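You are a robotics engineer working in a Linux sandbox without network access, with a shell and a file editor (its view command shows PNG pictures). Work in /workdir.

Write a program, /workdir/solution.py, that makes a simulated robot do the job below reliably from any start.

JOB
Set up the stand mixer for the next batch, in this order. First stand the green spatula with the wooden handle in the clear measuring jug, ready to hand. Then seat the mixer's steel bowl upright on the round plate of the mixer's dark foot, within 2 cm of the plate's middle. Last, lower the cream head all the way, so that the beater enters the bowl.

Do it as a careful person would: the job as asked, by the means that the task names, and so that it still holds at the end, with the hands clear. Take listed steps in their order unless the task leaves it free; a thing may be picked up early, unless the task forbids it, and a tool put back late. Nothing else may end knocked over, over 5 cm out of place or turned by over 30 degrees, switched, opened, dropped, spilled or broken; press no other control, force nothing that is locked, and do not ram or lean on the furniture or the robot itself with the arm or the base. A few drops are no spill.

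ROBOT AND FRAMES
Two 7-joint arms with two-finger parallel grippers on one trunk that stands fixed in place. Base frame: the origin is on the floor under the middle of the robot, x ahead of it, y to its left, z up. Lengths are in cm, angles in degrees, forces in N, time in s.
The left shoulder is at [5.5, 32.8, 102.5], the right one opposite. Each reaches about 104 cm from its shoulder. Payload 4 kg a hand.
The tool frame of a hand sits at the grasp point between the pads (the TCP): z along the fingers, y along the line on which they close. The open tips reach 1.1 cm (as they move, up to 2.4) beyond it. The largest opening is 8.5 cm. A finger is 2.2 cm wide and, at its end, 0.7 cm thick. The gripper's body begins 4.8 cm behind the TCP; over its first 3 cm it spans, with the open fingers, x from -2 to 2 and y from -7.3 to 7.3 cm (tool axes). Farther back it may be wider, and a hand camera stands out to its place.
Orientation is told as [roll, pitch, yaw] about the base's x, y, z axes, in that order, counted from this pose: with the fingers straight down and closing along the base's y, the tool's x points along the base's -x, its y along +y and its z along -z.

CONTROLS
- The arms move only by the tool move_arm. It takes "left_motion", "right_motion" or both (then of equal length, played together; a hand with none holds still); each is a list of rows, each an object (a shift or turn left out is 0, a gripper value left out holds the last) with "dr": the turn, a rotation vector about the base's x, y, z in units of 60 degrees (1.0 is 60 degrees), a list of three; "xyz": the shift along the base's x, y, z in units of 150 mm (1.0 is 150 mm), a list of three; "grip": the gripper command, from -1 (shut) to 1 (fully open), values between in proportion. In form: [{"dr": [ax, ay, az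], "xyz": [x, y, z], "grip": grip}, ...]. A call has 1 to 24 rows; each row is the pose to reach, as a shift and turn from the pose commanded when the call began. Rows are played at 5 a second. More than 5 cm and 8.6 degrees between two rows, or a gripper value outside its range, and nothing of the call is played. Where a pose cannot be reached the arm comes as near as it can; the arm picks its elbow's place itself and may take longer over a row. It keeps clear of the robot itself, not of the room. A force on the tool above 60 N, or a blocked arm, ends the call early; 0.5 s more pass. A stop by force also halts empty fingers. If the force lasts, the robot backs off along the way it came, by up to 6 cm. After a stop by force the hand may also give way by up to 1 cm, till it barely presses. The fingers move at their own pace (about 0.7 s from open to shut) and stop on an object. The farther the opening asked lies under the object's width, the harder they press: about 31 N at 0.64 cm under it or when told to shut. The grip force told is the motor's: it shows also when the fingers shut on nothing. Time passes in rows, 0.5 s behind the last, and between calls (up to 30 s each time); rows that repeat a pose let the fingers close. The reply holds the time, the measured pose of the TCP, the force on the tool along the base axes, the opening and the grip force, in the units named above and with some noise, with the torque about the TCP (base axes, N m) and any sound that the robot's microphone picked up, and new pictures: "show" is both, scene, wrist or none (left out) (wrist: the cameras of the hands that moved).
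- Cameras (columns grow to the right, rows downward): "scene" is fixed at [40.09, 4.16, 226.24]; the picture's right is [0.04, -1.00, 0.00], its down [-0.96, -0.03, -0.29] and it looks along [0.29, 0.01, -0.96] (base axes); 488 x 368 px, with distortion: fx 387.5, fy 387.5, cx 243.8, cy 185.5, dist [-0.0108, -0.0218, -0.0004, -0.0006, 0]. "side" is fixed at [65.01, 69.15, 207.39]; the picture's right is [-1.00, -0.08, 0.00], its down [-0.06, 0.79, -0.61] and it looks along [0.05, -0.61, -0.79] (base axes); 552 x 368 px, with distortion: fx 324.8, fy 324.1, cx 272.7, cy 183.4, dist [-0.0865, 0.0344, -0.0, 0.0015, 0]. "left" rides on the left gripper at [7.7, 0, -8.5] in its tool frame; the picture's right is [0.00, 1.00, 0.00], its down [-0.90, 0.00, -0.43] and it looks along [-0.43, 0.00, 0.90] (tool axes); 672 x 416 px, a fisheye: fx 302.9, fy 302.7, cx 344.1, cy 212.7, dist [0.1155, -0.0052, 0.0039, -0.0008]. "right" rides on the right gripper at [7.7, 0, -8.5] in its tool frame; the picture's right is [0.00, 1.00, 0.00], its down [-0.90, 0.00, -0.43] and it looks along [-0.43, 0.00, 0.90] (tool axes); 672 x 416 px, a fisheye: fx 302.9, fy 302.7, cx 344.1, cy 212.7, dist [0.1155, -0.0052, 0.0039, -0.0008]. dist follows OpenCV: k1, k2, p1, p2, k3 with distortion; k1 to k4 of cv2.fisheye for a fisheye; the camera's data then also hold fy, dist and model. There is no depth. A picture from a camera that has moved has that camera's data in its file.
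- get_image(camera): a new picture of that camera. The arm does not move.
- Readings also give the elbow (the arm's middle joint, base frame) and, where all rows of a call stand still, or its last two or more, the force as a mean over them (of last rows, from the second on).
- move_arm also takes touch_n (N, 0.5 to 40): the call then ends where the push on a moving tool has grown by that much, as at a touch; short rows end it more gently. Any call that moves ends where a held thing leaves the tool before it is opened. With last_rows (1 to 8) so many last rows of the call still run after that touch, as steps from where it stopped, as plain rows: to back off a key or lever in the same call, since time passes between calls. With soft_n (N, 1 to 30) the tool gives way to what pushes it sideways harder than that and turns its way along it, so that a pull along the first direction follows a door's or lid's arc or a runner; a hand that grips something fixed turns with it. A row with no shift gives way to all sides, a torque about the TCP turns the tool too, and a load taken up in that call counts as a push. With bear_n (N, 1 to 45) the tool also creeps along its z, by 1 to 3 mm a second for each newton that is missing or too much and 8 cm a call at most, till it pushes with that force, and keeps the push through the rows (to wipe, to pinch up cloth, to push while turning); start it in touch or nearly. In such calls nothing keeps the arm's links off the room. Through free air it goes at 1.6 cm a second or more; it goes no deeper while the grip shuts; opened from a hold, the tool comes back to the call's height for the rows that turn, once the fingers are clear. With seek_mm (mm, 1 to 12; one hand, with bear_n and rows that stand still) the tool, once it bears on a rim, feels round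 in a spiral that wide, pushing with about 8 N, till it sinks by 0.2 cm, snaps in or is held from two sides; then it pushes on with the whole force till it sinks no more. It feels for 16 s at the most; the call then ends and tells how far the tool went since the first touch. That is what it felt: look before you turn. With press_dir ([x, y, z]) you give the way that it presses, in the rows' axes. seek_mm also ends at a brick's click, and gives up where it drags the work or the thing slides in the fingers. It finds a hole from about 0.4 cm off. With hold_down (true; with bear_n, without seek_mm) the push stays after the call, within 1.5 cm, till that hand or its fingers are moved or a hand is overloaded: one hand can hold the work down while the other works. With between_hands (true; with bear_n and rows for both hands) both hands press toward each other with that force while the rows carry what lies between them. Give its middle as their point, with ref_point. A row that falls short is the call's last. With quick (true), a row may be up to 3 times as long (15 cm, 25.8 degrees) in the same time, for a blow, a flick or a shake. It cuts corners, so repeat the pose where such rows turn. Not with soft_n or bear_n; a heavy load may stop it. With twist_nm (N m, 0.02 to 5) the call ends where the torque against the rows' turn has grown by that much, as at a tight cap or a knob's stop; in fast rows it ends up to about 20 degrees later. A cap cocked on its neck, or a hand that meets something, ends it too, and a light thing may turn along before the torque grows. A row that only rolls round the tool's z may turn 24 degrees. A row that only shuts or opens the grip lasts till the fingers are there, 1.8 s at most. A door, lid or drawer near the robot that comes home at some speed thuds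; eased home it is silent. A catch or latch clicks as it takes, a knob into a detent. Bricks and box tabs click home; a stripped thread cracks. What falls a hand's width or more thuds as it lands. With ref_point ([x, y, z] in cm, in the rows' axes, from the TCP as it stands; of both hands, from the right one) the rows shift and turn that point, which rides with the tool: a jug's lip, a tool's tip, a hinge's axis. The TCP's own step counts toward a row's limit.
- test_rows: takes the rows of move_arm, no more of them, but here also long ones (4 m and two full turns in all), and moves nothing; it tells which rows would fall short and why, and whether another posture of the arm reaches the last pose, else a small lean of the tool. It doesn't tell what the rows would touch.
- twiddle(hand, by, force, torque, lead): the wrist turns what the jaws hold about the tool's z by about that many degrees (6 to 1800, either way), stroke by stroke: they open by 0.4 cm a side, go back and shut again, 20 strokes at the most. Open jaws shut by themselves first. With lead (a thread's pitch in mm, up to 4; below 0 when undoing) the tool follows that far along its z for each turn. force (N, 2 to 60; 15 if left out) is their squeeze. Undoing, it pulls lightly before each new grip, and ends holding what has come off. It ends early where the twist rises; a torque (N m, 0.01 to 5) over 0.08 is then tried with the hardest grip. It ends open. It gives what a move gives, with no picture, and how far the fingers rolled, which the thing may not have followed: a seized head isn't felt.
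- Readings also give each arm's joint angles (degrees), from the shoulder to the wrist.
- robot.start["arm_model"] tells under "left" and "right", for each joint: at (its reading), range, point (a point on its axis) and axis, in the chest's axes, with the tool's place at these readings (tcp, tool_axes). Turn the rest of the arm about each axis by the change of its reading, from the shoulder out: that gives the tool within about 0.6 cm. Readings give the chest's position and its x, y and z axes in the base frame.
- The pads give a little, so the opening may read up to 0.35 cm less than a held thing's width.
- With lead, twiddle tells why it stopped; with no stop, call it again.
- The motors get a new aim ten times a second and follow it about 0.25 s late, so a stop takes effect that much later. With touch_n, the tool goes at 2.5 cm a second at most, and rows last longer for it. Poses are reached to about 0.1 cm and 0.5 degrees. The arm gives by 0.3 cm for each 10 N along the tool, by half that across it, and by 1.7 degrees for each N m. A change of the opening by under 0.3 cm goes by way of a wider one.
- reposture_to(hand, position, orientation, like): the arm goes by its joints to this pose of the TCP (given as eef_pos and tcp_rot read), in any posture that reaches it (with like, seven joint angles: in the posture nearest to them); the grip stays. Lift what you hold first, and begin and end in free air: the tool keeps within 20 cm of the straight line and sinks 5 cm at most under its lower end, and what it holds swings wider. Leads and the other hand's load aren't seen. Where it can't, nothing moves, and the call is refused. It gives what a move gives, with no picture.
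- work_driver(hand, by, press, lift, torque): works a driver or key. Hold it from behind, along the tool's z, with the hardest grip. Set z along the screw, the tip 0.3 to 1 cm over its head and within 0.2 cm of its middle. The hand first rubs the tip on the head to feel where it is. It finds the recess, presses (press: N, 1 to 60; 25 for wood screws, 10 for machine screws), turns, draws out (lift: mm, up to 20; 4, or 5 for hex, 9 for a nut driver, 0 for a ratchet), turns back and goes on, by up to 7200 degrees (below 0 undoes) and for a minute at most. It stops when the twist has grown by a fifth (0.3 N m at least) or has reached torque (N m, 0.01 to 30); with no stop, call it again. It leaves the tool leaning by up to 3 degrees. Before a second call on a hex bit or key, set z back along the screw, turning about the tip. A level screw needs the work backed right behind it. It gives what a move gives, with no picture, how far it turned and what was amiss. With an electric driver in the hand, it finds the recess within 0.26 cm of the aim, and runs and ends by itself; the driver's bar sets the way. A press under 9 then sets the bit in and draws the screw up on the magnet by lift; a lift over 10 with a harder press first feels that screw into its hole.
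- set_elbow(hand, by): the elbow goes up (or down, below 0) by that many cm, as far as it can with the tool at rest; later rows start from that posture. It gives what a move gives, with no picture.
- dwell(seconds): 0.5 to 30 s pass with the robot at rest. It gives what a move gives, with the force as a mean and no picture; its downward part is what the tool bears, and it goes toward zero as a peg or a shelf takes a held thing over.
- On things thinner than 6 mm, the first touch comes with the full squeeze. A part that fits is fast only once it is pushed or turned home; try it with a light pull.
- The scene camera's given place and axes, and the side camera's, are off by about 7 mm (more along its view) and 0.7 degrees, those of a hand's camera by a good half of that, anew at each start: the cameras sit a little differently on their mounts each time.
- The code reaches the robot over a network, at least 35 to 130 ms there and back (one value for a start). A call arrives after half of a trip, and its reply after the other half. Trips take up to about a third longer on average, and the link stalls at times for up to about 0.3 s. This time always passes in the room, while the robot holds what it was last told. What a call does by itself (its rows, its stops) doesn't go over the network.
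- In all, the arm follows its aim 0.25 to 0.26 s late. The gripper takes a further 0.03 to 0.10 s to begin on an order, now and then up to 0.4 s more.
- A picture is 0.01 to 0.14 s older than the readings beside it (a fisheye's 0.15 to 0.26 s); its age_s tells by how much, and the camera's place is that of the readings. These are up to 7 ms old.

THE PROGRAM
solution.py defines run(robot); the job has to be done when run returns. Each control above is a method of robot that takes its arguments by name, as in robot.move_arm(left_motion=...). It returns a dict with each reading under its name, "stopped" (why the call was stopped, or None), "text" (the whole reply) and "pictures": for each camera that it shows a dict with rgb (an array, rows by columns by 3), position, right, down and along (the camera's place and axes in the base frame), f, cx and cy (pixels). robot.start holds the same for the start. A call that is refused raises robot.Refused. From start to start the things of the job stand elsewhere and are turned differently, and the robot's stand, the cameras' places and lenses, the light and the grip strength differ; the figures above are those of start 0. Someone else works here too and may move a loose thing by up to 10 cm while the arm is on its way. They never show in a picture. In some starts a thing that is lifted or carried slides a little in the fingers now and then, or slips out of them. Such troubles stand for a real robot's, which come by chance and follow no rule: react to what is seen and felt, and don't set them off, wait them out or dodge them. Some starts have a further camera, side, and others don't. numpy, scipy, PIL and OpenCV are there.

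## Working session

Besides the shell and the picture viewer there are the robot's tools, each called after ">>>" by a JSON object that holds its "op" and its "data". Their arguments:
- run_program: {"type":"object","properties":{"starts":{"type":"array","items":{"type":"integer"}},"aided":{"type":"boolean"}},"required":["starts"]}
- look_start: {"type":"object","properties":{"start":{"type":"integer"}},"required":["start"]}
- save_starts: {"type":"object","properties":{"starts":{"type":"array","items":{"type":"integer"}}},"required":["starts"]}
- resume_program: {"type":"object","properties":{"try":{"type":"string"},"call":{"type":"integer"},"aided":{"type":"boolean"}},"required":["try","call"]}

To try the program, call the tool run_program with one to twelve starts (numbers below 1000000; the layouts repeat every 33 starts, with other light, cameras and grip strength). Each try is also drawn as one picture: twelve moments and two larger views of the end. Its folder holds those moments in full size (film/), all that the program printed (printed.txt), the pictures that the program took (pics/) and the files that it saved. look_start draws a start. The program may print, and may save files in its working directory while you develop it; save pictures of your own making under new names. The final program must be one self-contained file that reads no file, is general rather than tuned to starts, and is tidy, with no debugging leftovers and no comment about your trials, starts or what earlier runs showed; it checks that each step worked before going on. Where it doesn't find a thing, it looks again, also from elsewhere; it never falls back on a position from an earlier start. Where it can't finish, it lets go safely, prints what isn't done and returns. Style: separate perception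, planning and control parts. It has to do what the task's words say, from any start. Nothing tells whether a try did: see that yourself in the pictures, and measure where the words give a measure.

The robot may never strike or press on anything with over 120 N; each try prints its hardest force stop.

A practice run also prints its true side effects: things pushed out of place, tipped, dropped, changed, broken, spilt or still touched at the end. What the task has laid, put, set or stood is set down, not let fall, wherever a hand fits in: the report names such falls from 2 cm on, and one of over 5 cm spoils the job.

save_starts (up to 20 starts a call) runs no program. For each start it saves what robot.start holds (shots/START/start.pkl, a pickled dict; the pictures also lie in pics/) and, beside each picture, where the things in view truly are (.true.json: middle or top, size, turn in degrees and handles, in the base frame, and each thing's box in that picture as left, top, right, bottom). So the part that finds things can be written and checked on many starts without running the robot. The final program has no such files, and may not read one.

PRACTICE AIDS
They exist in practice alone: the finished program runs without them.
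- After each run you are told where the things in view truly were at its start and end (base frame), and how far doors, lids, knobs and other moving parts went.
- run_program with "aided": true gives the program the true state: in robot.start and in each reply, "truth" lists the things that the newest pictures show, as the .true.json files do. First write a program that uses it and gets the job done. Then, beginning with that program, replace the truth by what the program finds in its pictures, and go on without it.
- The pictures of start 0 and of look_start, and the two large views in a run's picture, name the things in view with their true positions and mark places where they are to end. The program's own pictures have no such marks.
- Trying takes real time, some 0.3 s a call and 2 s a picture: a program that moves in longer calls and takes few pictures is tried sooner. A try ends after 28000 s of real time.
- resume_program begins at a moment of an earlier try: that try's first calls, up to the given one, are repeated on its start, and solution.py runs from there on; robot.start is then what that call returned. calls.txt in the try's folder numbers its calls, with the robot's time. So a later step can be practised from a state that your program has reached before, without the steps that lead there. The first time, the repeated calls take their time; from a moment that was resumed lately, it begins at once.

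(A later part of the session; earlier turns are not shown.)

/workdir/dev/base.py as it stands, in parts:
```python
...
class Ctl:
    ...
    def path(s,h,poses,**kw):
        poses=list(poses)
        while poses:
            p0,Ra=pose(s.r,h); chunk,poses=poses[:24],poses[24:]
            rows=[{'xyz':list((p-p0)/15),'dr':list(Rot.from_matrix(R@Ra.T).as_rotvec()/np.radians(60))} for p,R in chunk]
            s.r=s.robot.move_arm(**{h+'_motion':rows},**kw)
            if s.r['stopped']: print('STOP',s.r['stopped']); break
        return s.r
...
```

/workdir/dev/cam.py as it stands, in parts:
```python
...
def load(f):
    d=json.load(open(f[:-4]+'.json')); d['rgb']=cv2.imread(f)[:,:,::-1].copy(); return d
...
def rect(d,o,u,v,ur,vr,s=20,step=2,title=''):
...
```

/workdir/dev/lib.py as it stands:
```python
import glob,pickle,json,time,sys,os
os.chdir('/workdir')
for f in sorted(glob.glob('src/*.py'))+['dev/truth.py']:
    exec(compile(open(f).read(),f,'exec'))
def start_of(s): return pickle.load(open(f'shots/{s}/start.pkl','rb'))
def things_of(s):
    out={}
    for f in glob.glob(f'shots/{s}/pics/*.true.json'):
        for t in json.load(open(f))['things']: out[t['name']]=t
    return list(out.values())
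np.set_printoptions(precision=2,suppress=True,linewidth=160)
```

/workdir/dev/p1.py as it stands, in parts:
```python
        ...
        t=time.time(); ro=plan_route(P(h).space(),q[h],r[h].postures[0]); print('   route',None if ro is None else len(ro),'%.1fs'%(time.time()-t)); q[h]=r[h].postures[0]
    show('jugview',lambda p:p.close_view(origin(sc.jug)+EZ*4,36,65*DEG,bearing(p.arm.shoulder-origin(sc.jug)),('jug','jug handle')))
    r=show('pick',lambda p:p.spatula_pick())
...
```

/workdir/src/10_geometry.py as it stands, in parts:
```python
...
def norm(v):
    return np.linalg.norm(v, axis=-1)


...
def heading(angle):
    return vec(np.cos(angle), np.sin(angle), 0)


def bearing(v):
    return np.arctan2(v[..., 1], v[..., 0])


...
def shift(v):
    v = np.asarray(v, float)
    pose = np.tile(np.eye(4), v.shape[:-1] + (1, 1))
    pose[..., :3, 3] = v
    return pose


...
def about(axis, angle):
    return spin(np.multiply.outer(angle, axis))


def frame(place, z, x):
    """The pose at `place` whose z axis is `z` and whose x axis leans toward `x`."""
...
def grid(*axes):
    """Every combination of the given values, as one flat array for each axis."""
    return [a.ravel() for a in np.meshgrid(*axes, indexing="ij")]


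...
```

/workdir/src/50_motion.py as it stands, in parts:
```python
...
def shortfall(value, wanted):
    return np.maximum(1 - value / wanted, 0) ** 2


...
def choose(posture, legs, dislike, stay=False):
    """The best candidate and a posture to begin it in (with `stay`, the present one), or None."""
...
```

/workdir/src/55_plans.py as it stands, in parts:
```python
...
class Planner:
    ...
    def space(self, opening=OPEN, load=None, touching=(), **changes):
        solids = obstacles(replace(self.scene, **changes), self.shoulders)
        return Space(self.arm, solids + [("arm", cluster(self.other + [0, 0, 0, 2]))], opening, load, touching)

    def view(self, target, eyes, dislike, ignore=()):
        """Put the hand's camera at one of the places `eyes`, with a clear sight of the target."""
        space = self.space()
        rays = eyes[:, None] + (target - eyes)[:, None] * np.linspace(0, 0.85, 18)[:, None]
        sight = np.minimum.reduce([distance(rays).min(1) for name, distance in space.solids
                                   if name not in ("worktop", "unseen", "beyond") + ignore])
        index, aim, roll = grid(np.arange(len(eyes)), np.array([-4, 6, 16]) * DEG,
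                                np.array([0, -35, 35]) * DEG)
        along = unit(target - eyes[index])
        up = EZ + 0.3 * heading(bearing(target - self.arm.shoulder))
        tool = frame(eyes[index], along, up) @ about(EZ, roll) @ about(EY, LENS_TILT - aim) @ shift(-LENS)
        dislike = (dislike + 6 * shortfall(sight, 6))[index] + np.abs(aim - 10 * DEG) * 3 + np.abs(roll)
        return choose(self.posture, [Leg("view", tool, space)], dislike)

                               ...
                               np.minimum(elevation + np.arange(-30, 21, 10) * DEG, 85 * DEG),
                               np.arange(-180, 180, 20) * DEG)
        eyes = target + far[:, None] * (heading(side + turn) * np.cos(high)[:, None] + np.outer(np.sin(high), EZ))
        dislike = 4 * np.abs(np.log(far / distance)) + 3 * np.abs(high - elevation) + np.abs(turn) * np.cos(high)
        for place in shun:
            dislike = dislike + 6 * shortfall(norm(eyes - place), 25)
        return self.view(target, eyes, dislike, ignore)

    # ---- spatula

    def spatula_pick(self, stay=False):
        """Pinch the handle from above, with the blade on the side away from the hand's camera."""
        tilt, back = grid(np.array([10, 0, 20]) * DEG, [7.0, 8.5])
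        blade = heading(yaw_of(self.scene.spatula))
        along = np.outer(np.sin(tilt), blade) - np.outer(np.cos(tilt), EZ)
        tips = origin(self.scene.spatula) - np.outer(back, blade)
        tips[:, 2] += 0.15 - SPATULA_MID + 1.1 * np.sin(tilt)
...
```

```bash
cd /workdir && python - <<'E'
p='src/55_plans.py'; s=open(p).read()
a=s.index('    def view(self'); b=s.index('    # ---- spatula')
s=s[:a]+'''    # ---- looking

    def view(self, target, eyes, dislike):
        """Put the hand's camera at one of the places `eyes`, with the target over the fingers."""
        index, aim, roll = grid(np.arange(len(eyes)), np.array([-4, 6, 16]) * DEG,
                                np.array([0, -35, 35]) * DEG)
        up = EZ + 0.3 * heading(bearing(target - self.arm.shoulder))
        camera = frame(eyes[index], target - eyes[index], up) @ about(EZ, roll)
        tool = camera @ about(EY, LENS_TILT - aim) @ shift(-LENS)
        return choose(self.posture, [Leg("view", tool, self.space())],
                      dislike[index] + 3 * np.abs(aim - 10 * DEG) + np.abs(roll))

    def overview(self, target):
        """Look at the target from over the own shoulder, out of the other arm's way."""
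        ahead, aside, height = grid([18, 25, 32], [0, 6, 12], [32, 38, 44])
        eyes = (self.arm.shoulder + np.outer(ahead, heading(bearing(target - self.arm.shoulder)))
                + vec(0, aside * np.sign(self.arm.shoulder[1]), height))
        return self.view(target, eyes, (np.abs(ahead - 32) + np.abs(aside - 6) + np.abs(height - 38)) / 10)

    def close_view(self, target, distance, elevation, side, name="", shun=()):
        """Look at a thing from about that distance, elevation and side, but not from shunned places."""
        far, high, turn = grid(distance * np.array([0.85, 1, 1.2, 1.45, 1.8]),
                               np.minimum(elevation + np.arange(-30, 21, 10) * DEG, 85 * DEG),
                               np.arange(-180, 180, 20) * DEG)
        rays = far[:, None] * (heading(side + turn) * np.cos(high)[:, None] + np.outer(np.sin(high), EZ))
        line = target + rays[:, None] * np.linspace(0.15, 1, 18)[:, None]
        sight = np.minimum.reduce([room(line).min(1) for solid, room in self.space().solids
                                   if solid not in ("worktop", "unseen", "beyond", name, name + " handle")])
        dislike = (4 * np.abs(np.log(far / distance)) + 3 * np.abs(high - elevation)
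                   + np.abs(turn) * np.cos(high) + 6 * shortfall(sight, 6))
        for place in shun:
            dislike += 6 * shortfall(norm(target + rays - place), 25)
        return self.view(target, target + rays, dislike)

'''+s[b:]
open(p,'w').write(s)
E
sed -i "s/,('jug','jug handle'))/,'jug')/" dev/p1.py; python dev/p1.py 0 7 10 20
```

```text
start 0
  overviewleft    0.7s ('cost 1.26', np.int64(201), array([ -23,  -31,    3,  116,  120,  -58, -112]), array([ -23,  -31,    3,  116,  120,  -58, -112]))
  overviewright   0.5s ('cost 1.33', np.int64(201), array([  10,  -35,   11,  119,  134,  -39, -126]), array([  10,  -35,   11,  119,  134,  -39, -126]))
   route 3 0.3s
   route 3 0.7s
  jugview left    0.3s ('cost 1.16', np.int64(1542), array([  64,   60,  102,   48,   85,  -79, -153]), array([  64,   60,  102,   48,   85,  -79, -153]))
  jugview right   0.3s ('cost 0.62', np.int64(1551), array([  11,   14,   27,   88,  139,  -47, -131]), array([  11,   14,   27,   88,  139,  -47, -131]))
  pick    left    0.0s None
  pick    right   0.3s ('cost 1.42', np.int64(0), array([-18,  44, -46,  61,  21,  85, -98]), array([-19,  45, -46,  62,  21,  83, -98]))
  stand   left    0.3s ('cost 4.04', np.int64(62), array([  41,   52,   33,   30,  103,  -33, -129]), array([ 38,  49,  17,  98,  21, -73, -24]))
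  stand   right   0.4s ('cost 0.81', np.int64(13), array([-20,  45,   3,  41,  98, -83, -95]), array([-14,  46,  11,  43, 112, -84, -96]))
  bowl    left    1.7s ('cost 5.29', np.int64(691), array([-20,  39,  -4,  58, -28,  46,  45]), array([ 57,  50,  55,  41,   2,  83, -66]))
  bowl    right   0.2s None
  head    left    0.7s ('cost 6.39', np.int64(26), array([  5,  38, -78,  56, 111,  70,  25]), array([ -1,  34, -79, 107, 115,  85, -20]))
  head    right   0.1s None
start 7
  overviewleft    0.9s ('cost 1.32', np.int64(201), array([  10,  -35,   10,  118,  135,  -42, -127]), array([  10,  -35,   10,  118,  135,  -42, -127]))
  overviewright   0.9s ('cost 1.31', np.int64(201), array([  7, -34,  12, 115, -38,  44,  47]), array([  7, -34,  12, 115, -38,  44,  47]))
   route 3 1.0s
   route 3 0.7s
  jugview left    0.2s ('cost 0.70', np.int64(1533), array([  38,   20,    2,   78,  150,  -45, -142]), array([  38,   20,    2,   78,  150,  -45, -142]))
  jugview right   0.2s ('cost 0.43', np.int64(1542), array([-21, -23, -15, 119, -21,  40,  21]), array([-21, -23, -15, 119, -21,  40,  21]))
  pick    left    0.2s ('cost 1.88', np.int64(2), array([  59,   45,   33,   50,  157,  -90, -111]), array([  59,   45,   33,   52,  157,  -88, -111]))
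  pick    right   0.2s ('cost 0.90', np.int64(0), array([  38,   20,   22,   91,  -18,   66, -114]), array([  38,   21,   22,   92,  -18,   64, -113]))
  stand   left    0.3s ('cost 2.05', np.int64(57), array([ 54,  38,  43,  75,  59, -69, -76]), array([ 57,  41,  47,  77,  76, -68, -82]))
  stand   right   0.4s ('cost 2.00', np.int64(59), array([  72,   45,   61,   72, -128,  -85,   84]), array([  69,   43,   52,   75, -142,  -83,   79]))
  bowl    left    0.9s ('cost 5.47', np.int64(3084), array([ -7,  21,  13,  89, 127, -59, -93]), array([  15,   31,  -13,   67,  152,  -51, -127]))
  bowl    right   0.1s None
  head    left    0.0s None
  head    right   1.5s ('cost 5.49', np.int64(165), array([ 44,  29,  79,  40, 101, -79, -23]), array([ 26,  31,  61, 102,  68, -87,  33]))
start 10
  overviewleft    0.6s ('cost 1.07', np.int64(204), array([ 38, -39,   5, 122, -50,  37,  55]), array([ 38, -39,   5, 122, -50,  37,  55]))
  overviewright   0.6s ('cost 0.82', np.int64(201), array([  6, -33,  28, 104,  18,  49,  -5]), array([  6, -33,  28, 104,  18,  49,  -5]))
   route 2 0.1s
   route 2 0.1s
  jugview left    0.2s ('cost 3.70', np.int64(2031), array([ 63,  64, -45,  35,  65,  28, -29]), array([ 63,  64, -45,  35,  65,  28, -29]))
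  jugview right   0.2s ('cost 0.40', np.int64(1542), array([  3,  -6,  56, 107,  12,  33, -10]), array([  3,  -6,  56, 107,  12,  33, -10]))
  pick    left    0.0s None
  pick    right   0.2s ('cost 1.63', np.int64(0), array([ 53, -34,  61, 122,  38,  85,  45]), array([ 53, -33,  63, 124,  38,  82,  46]))
  stand   left    0.0s None
  stand   right   0.3s ('cost 1.12', np.int64(69), array([-59,  21,  37,  87, -96,  76, 102]), array([-54,  24,  42,  87, -79,  72,  97]))
  bowl    left    0.1s None
  bowl    right   3.2s ('cost 3.62', np.int64(2352), array([116, -49,  69, 113,  56,  46, -16]), array([ 87, -56,  69,  94,  59,  61,  -8]))
  head    left    0.0s None
  head    right   1.0s ('cost 5.07', np.int64(165), array([ -5,   9,  50,  58, 137, -64, -23]), array([-44,  18,  43, 112,  80, -81,  42]))
start 20
  overviewleft    0.5s ('cost 1.24', np.int64(201), array([ -25,  -31,    4,  118,  118,  -52, -111]), array([ -25,  -31,    4,  118,  118,  -52, -111]))
  overviewright   0.5s ('cost 1.37', np.int64(201), array([  18,  -36,   11,  123,  128,  -30, -120]), array([  18,  -36,   11,  123,  128,  -30, -120]))
   route 3 0.3s
   route 3 0.6s
  jugview left    0.2s ('cost 1.53', np.int64(1380), array([-125,  -51, -126,   49,  116,  -44, -149]), array([-125,  -51, -126,   49,  116,  -44, -149]))
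  jugview right   0.2s ('cost 0.73', np.int64(1551), array([   2,   24,   21,   74,  140,  -50, -137]), array([   2,   24,   21,   74,  140,  -50, -137]))
  pick    left    0.0s None
  pick    right   0.2s ('cost 0.70', np.int64(0), array([ 35,  46,  69,  68, 147, -90, -85]), array([ 35,  47,  68,  69, 147, -89, -85]))
  stand   left    0.0s None
  stand   right   0.3s ('cost 1.17', np.int64(7), array([ 11,  43,  62,  63,  65, -71, -97]), array([  12,   48,   65,   59,   81,  -74, -105]))
  bowl    left    2.4s ('cost 3.48', np.int64(2611), array([-22,  13,  -4, 100, 134, -76, -71]), array([  17,   33,    7,   61,  152,  -46, -145]))
  bowl    right   0.2s None
  head    left    0.7s ('cost 7.84', np.int64(162), array([ 38,  27,  47,  45, 140, -45, -36]), array([ -1,  23,   9, 102,  52, -43,  57]))
  head    right   0.0s None
```

```bash
cd /workdir && python - <<'E'
import sys; sys.path.insert(0,'dev')
from cam import *
for c in ('scene','side'):
    ims=[]
    for s in range(23):
        im=cv2.imread(f'shots/{s}/pics/000_{c}.png'); im=cv2.resize(im,None,fx=.72,fy=.72,interpolation=cv2.INTER_AREA); cv2.putText(im,str(s),(4,18),0,.6,(0,0,255),2); ims.append(im)
    cv2.imwrite(f'dev/m_{c}.png',grid(ims,5))
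E
python dev/p1.py 1 2 3 4 5 6 8 9 11 12 13 14 15 16 17 18 19 21 22 | grep -v -e overview -e route -e jugview | sed -e 's/np.int64.*//' | awk '/^start/{printf "\n%s:",$2;next}{printf " %s/%s=%s",$1,substr($2,1,1),($4=="None"?"-":$5)}' | tr -d "',"
```

```text
1: pick/l=- pick/r=0.76 stand/l=4.34 stand/r=0.84 bowl/l=3.76 bowl/r=4.80 head/l=5.96 head/r=5.11
2: pick/l=- pick/r=0.93 stand/l=- stand/r=0.93 bowl/l=3.89 bowl/r=4.86 head/l=6.48 head/r=6.73
3: pick/l=1.07 pick/r=0.57 stand/l=4.15 stand/r=0.76 bowl/l=5.04 bowl/r=- head/l=6.30 head/r=6.11
4: pick/l=- pick/r=0.64 stand/l=3.96 stand/r=0.78 bowl/l=4.66 bowl/r=6.11 head/l=5.94 head/r=4.83
5: pick/l=- pick/r=0.96 stand/l=- stand/r=4.02 bowl/l=5.04 bowl/r=- head/l=6.47 head/r=6.73
6: pick/l=- pick/r=1.88 stand/l=- stand/r=4.44 bowl/l=4.36 bowl/r=- head/l=6.48 head/r=6.74
8: pick/l=1.64 pick/r=0.55 stand/l=- stand/r=1.95 bowl/l=3.79 bowl/r=7.66 head/l=6.05 head/r=6.20
9: pick/l=- pick/r=0.83 stand/l=- stand/r=1.94 bowl/l=3.79 bowl/r=4.89 head/l=6.48 head/r=6.73
11: pick/l=- pick/r=0.99 stand/l=- stand/r=1.14 bowl/l=4.04 bowl/r=6.16 head/l=6.47 head/r=6.73
12: pick/l=0.96 pick/r=1.13 stand/l=3.99 stand/r=0.70 bowl/l=3.81 bowl/r=4.25 head/l=- head/r=7.33
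13: pick/l=0.98 pick/r=- stand/l=3.96 stand/r=0.79 bowl/l=3.78 bowl/r=- head/l=6.39 head/r=-
14: pick/l=3.28 pick/r=1.16 stand/l=2.13 stand/r=2.12 bowl/l=4.60 bowl/r=- head/l=6.39 head/r=-
15: pick/l=- pick/r=0.84 stand/l=- stand/r=1.41 bowl/l=3.72 bowl/r=4.87 head/l=5.95 head/r=5.06
16: pick/l=- pick/r=0.78 stand/l=4.26 stand/r=0.82 bowl/l=4.51 bowl/r=- head/l=6.45 head/r=5.22
17: pick/l=- pick/r=0.81 stand/l=- stand/r=1.01 bowl/l=4.31 bowl/r=- head/l=- head/r=6.55
18: pick/l=- pick/r=0.95 stand/l=- stand/r=2.40 bowl/l=3.91 bowl/r=5.18 head/l=6.48 head/r=6.74
19: pick/l=- pick/r=1.38 stand/l=- stand/r=0.82 bowl/l=4.08 bowl/r=5.39 head/l=6.48 head/r=6.73
21: pick/l=- pick/r=4.91 stand/l=- stand/r=2.32 bowl/l=3.68 bowl/r=- head/l=6.47 head/r=6.73
22: pick/l=1.04 pick/r=0.54 stand/l=3.97 stand/r=0.76 bowl/l=4.84 bowl/r=7.03 head/l=5.50 head/r=4.64
```

View /workdir/dev/m_scene.png

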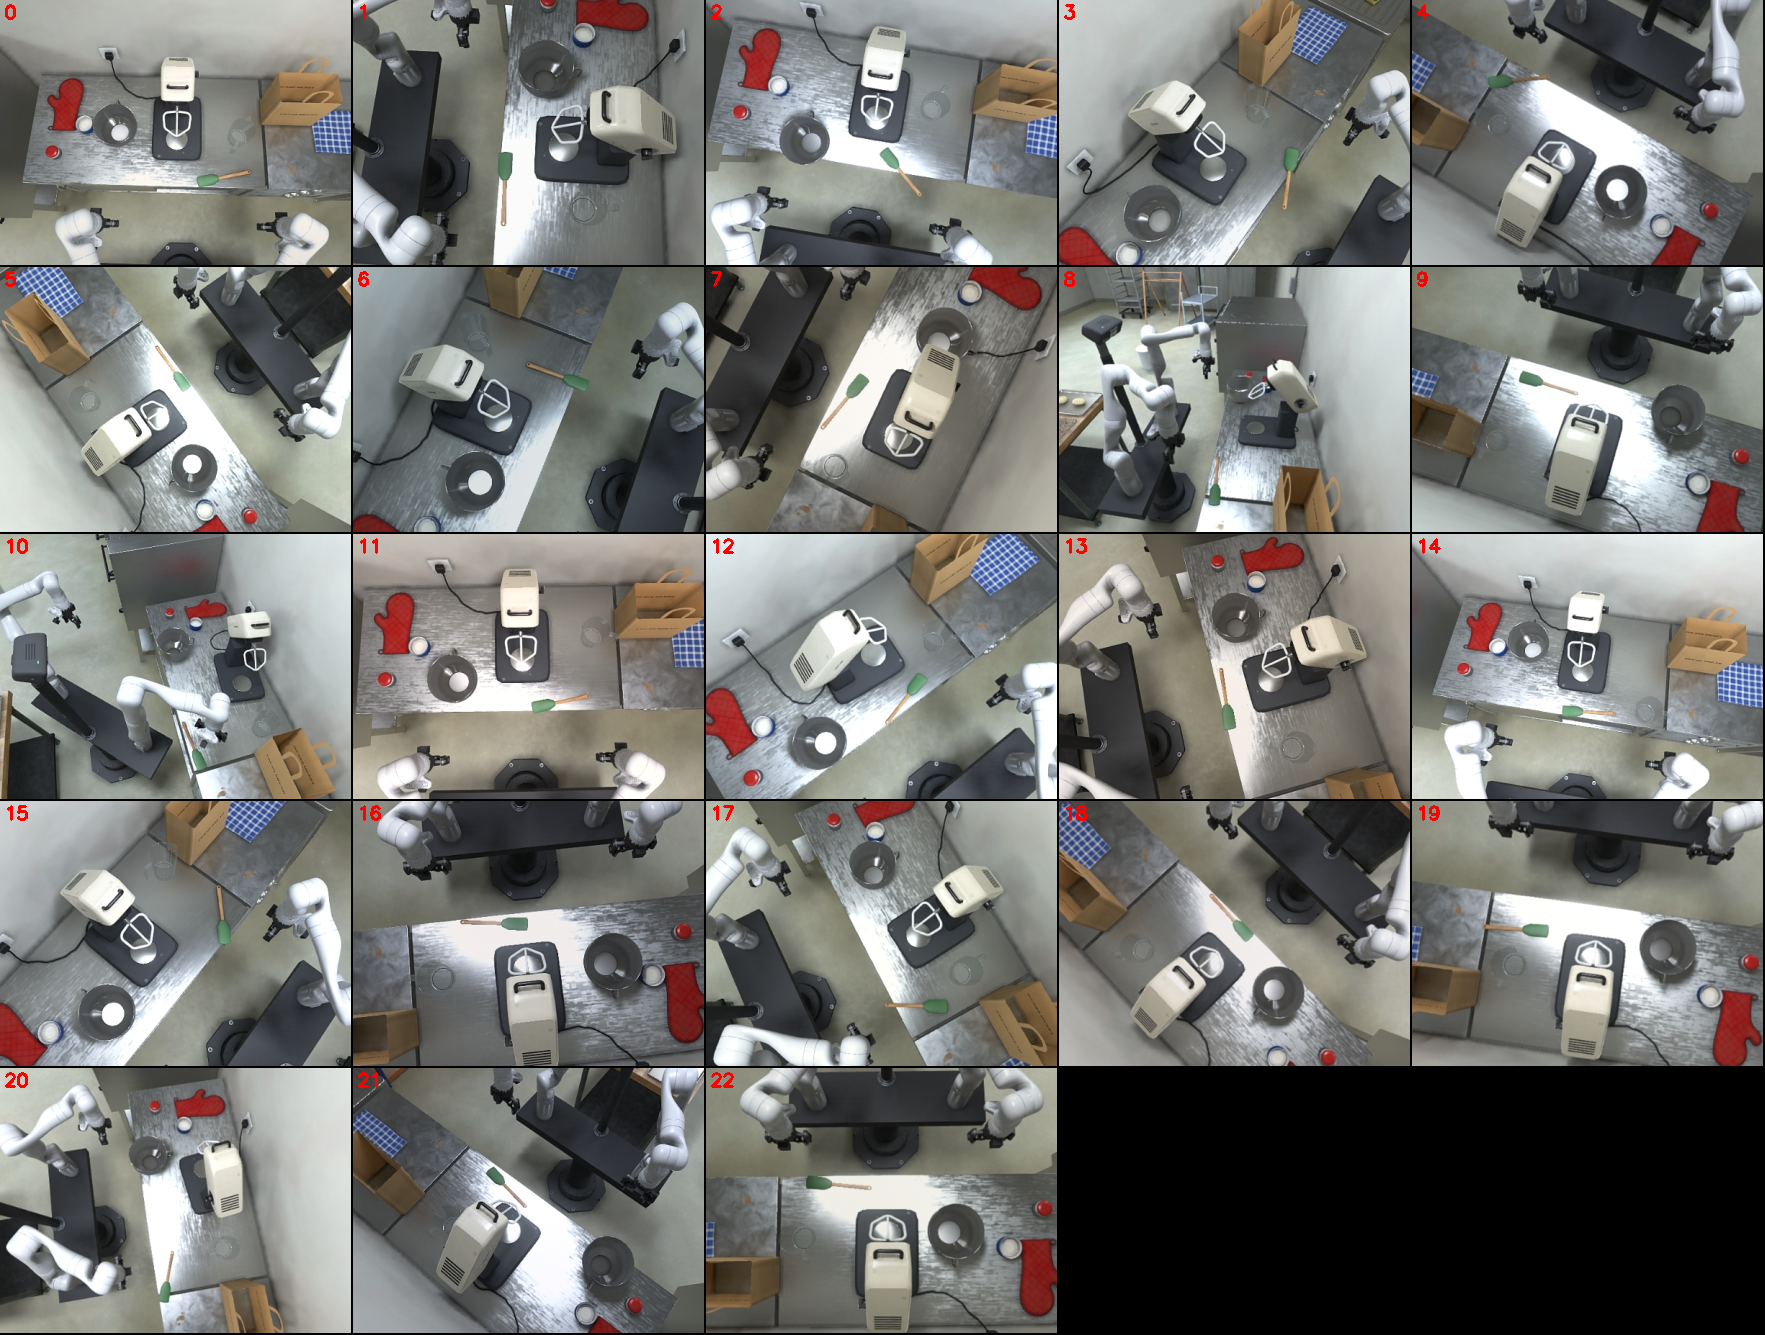

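View /workdir/dev/m_side.png

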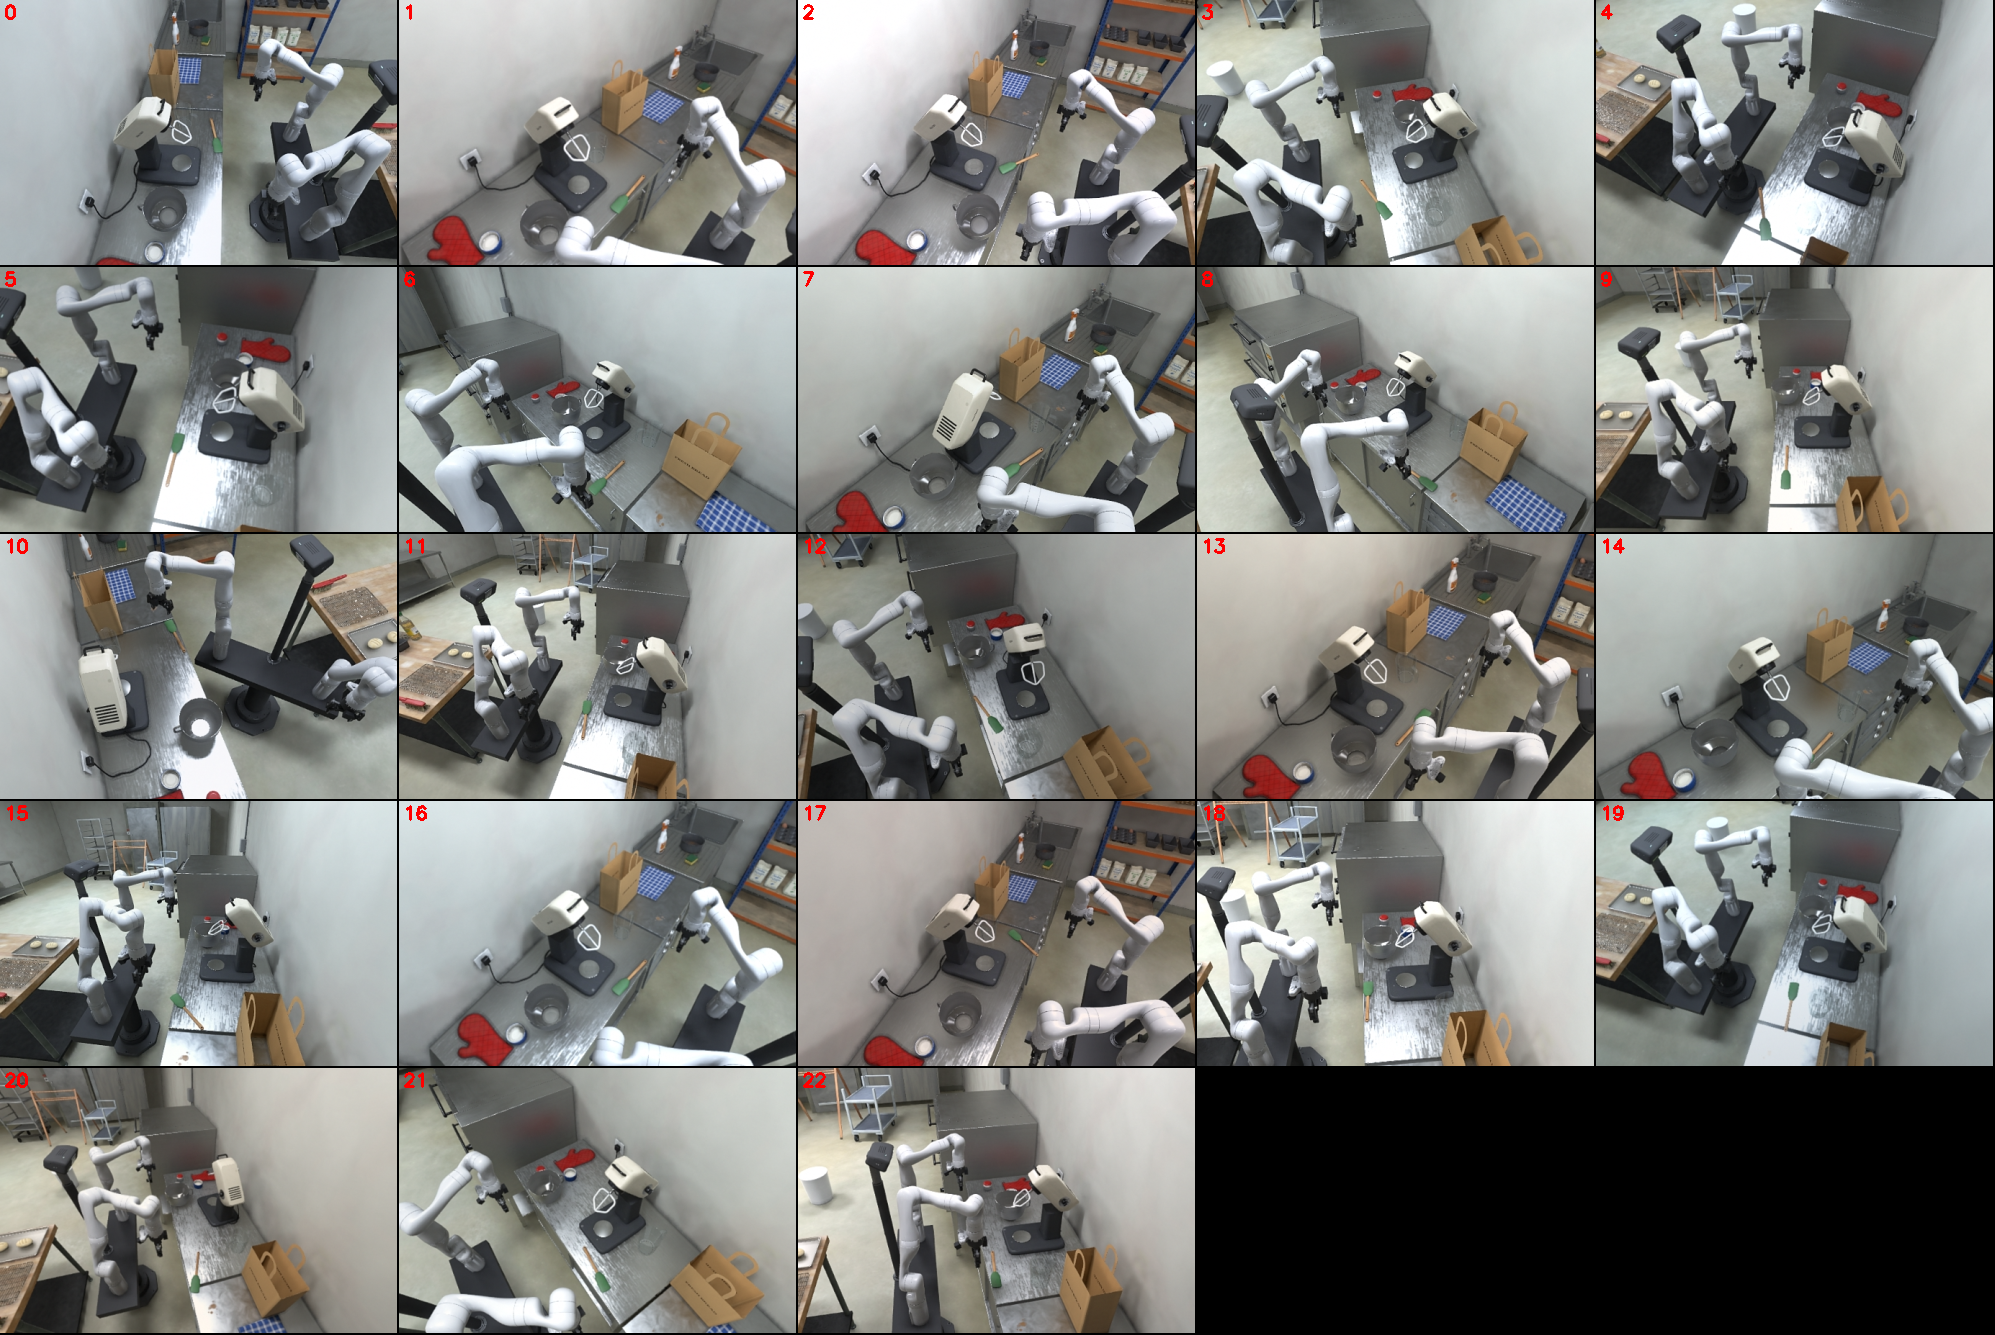

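```bash
cd /workdir && python - <<'E'
import sys; sys.path.insert(0,'dev')
from cam import *
X,Y,Z=np.eye(3)
R='runs/003_start0/pics/'
ims=[rect(load(R+'018_left.png'),[83.3,34.3,90],-Y,Z,(-13,13),(-2,18),26,2),
 rect(load(R+'053_right.png'),[59.8,-18.5,90.8],np.array([np.cos(1.78),np.sin(1.78),0]),np.array([-np.sin(1.78),np.cos(1.78),0]),(-15,15),(-6,6),24,1),
 rect(load('runs/005_start0/pics/033_right.png'),[59.4,-19.2,90.8],np.array([np.cos(1.78),np.sin(1.78),0]),np.array([-np.sin(1.78),np.cos(1.78),0]),(-15,15),(-6,6),24,1),
 cv2.imread('runs/005_start0/pics/033_right.png'),cv2.imread('runs/005_start0/pics/064_right.png'),cv2.imread('runs/006_start0/pics/022_left.png'),cv2.imread('runs/006_start0/pics/064_left.png'),cv2.imread('runs/006_start0/pics/050_left.png')]
cv2.imwrite('dev/t.png',grid(ims,2))
E
```

```text
(no output)
```

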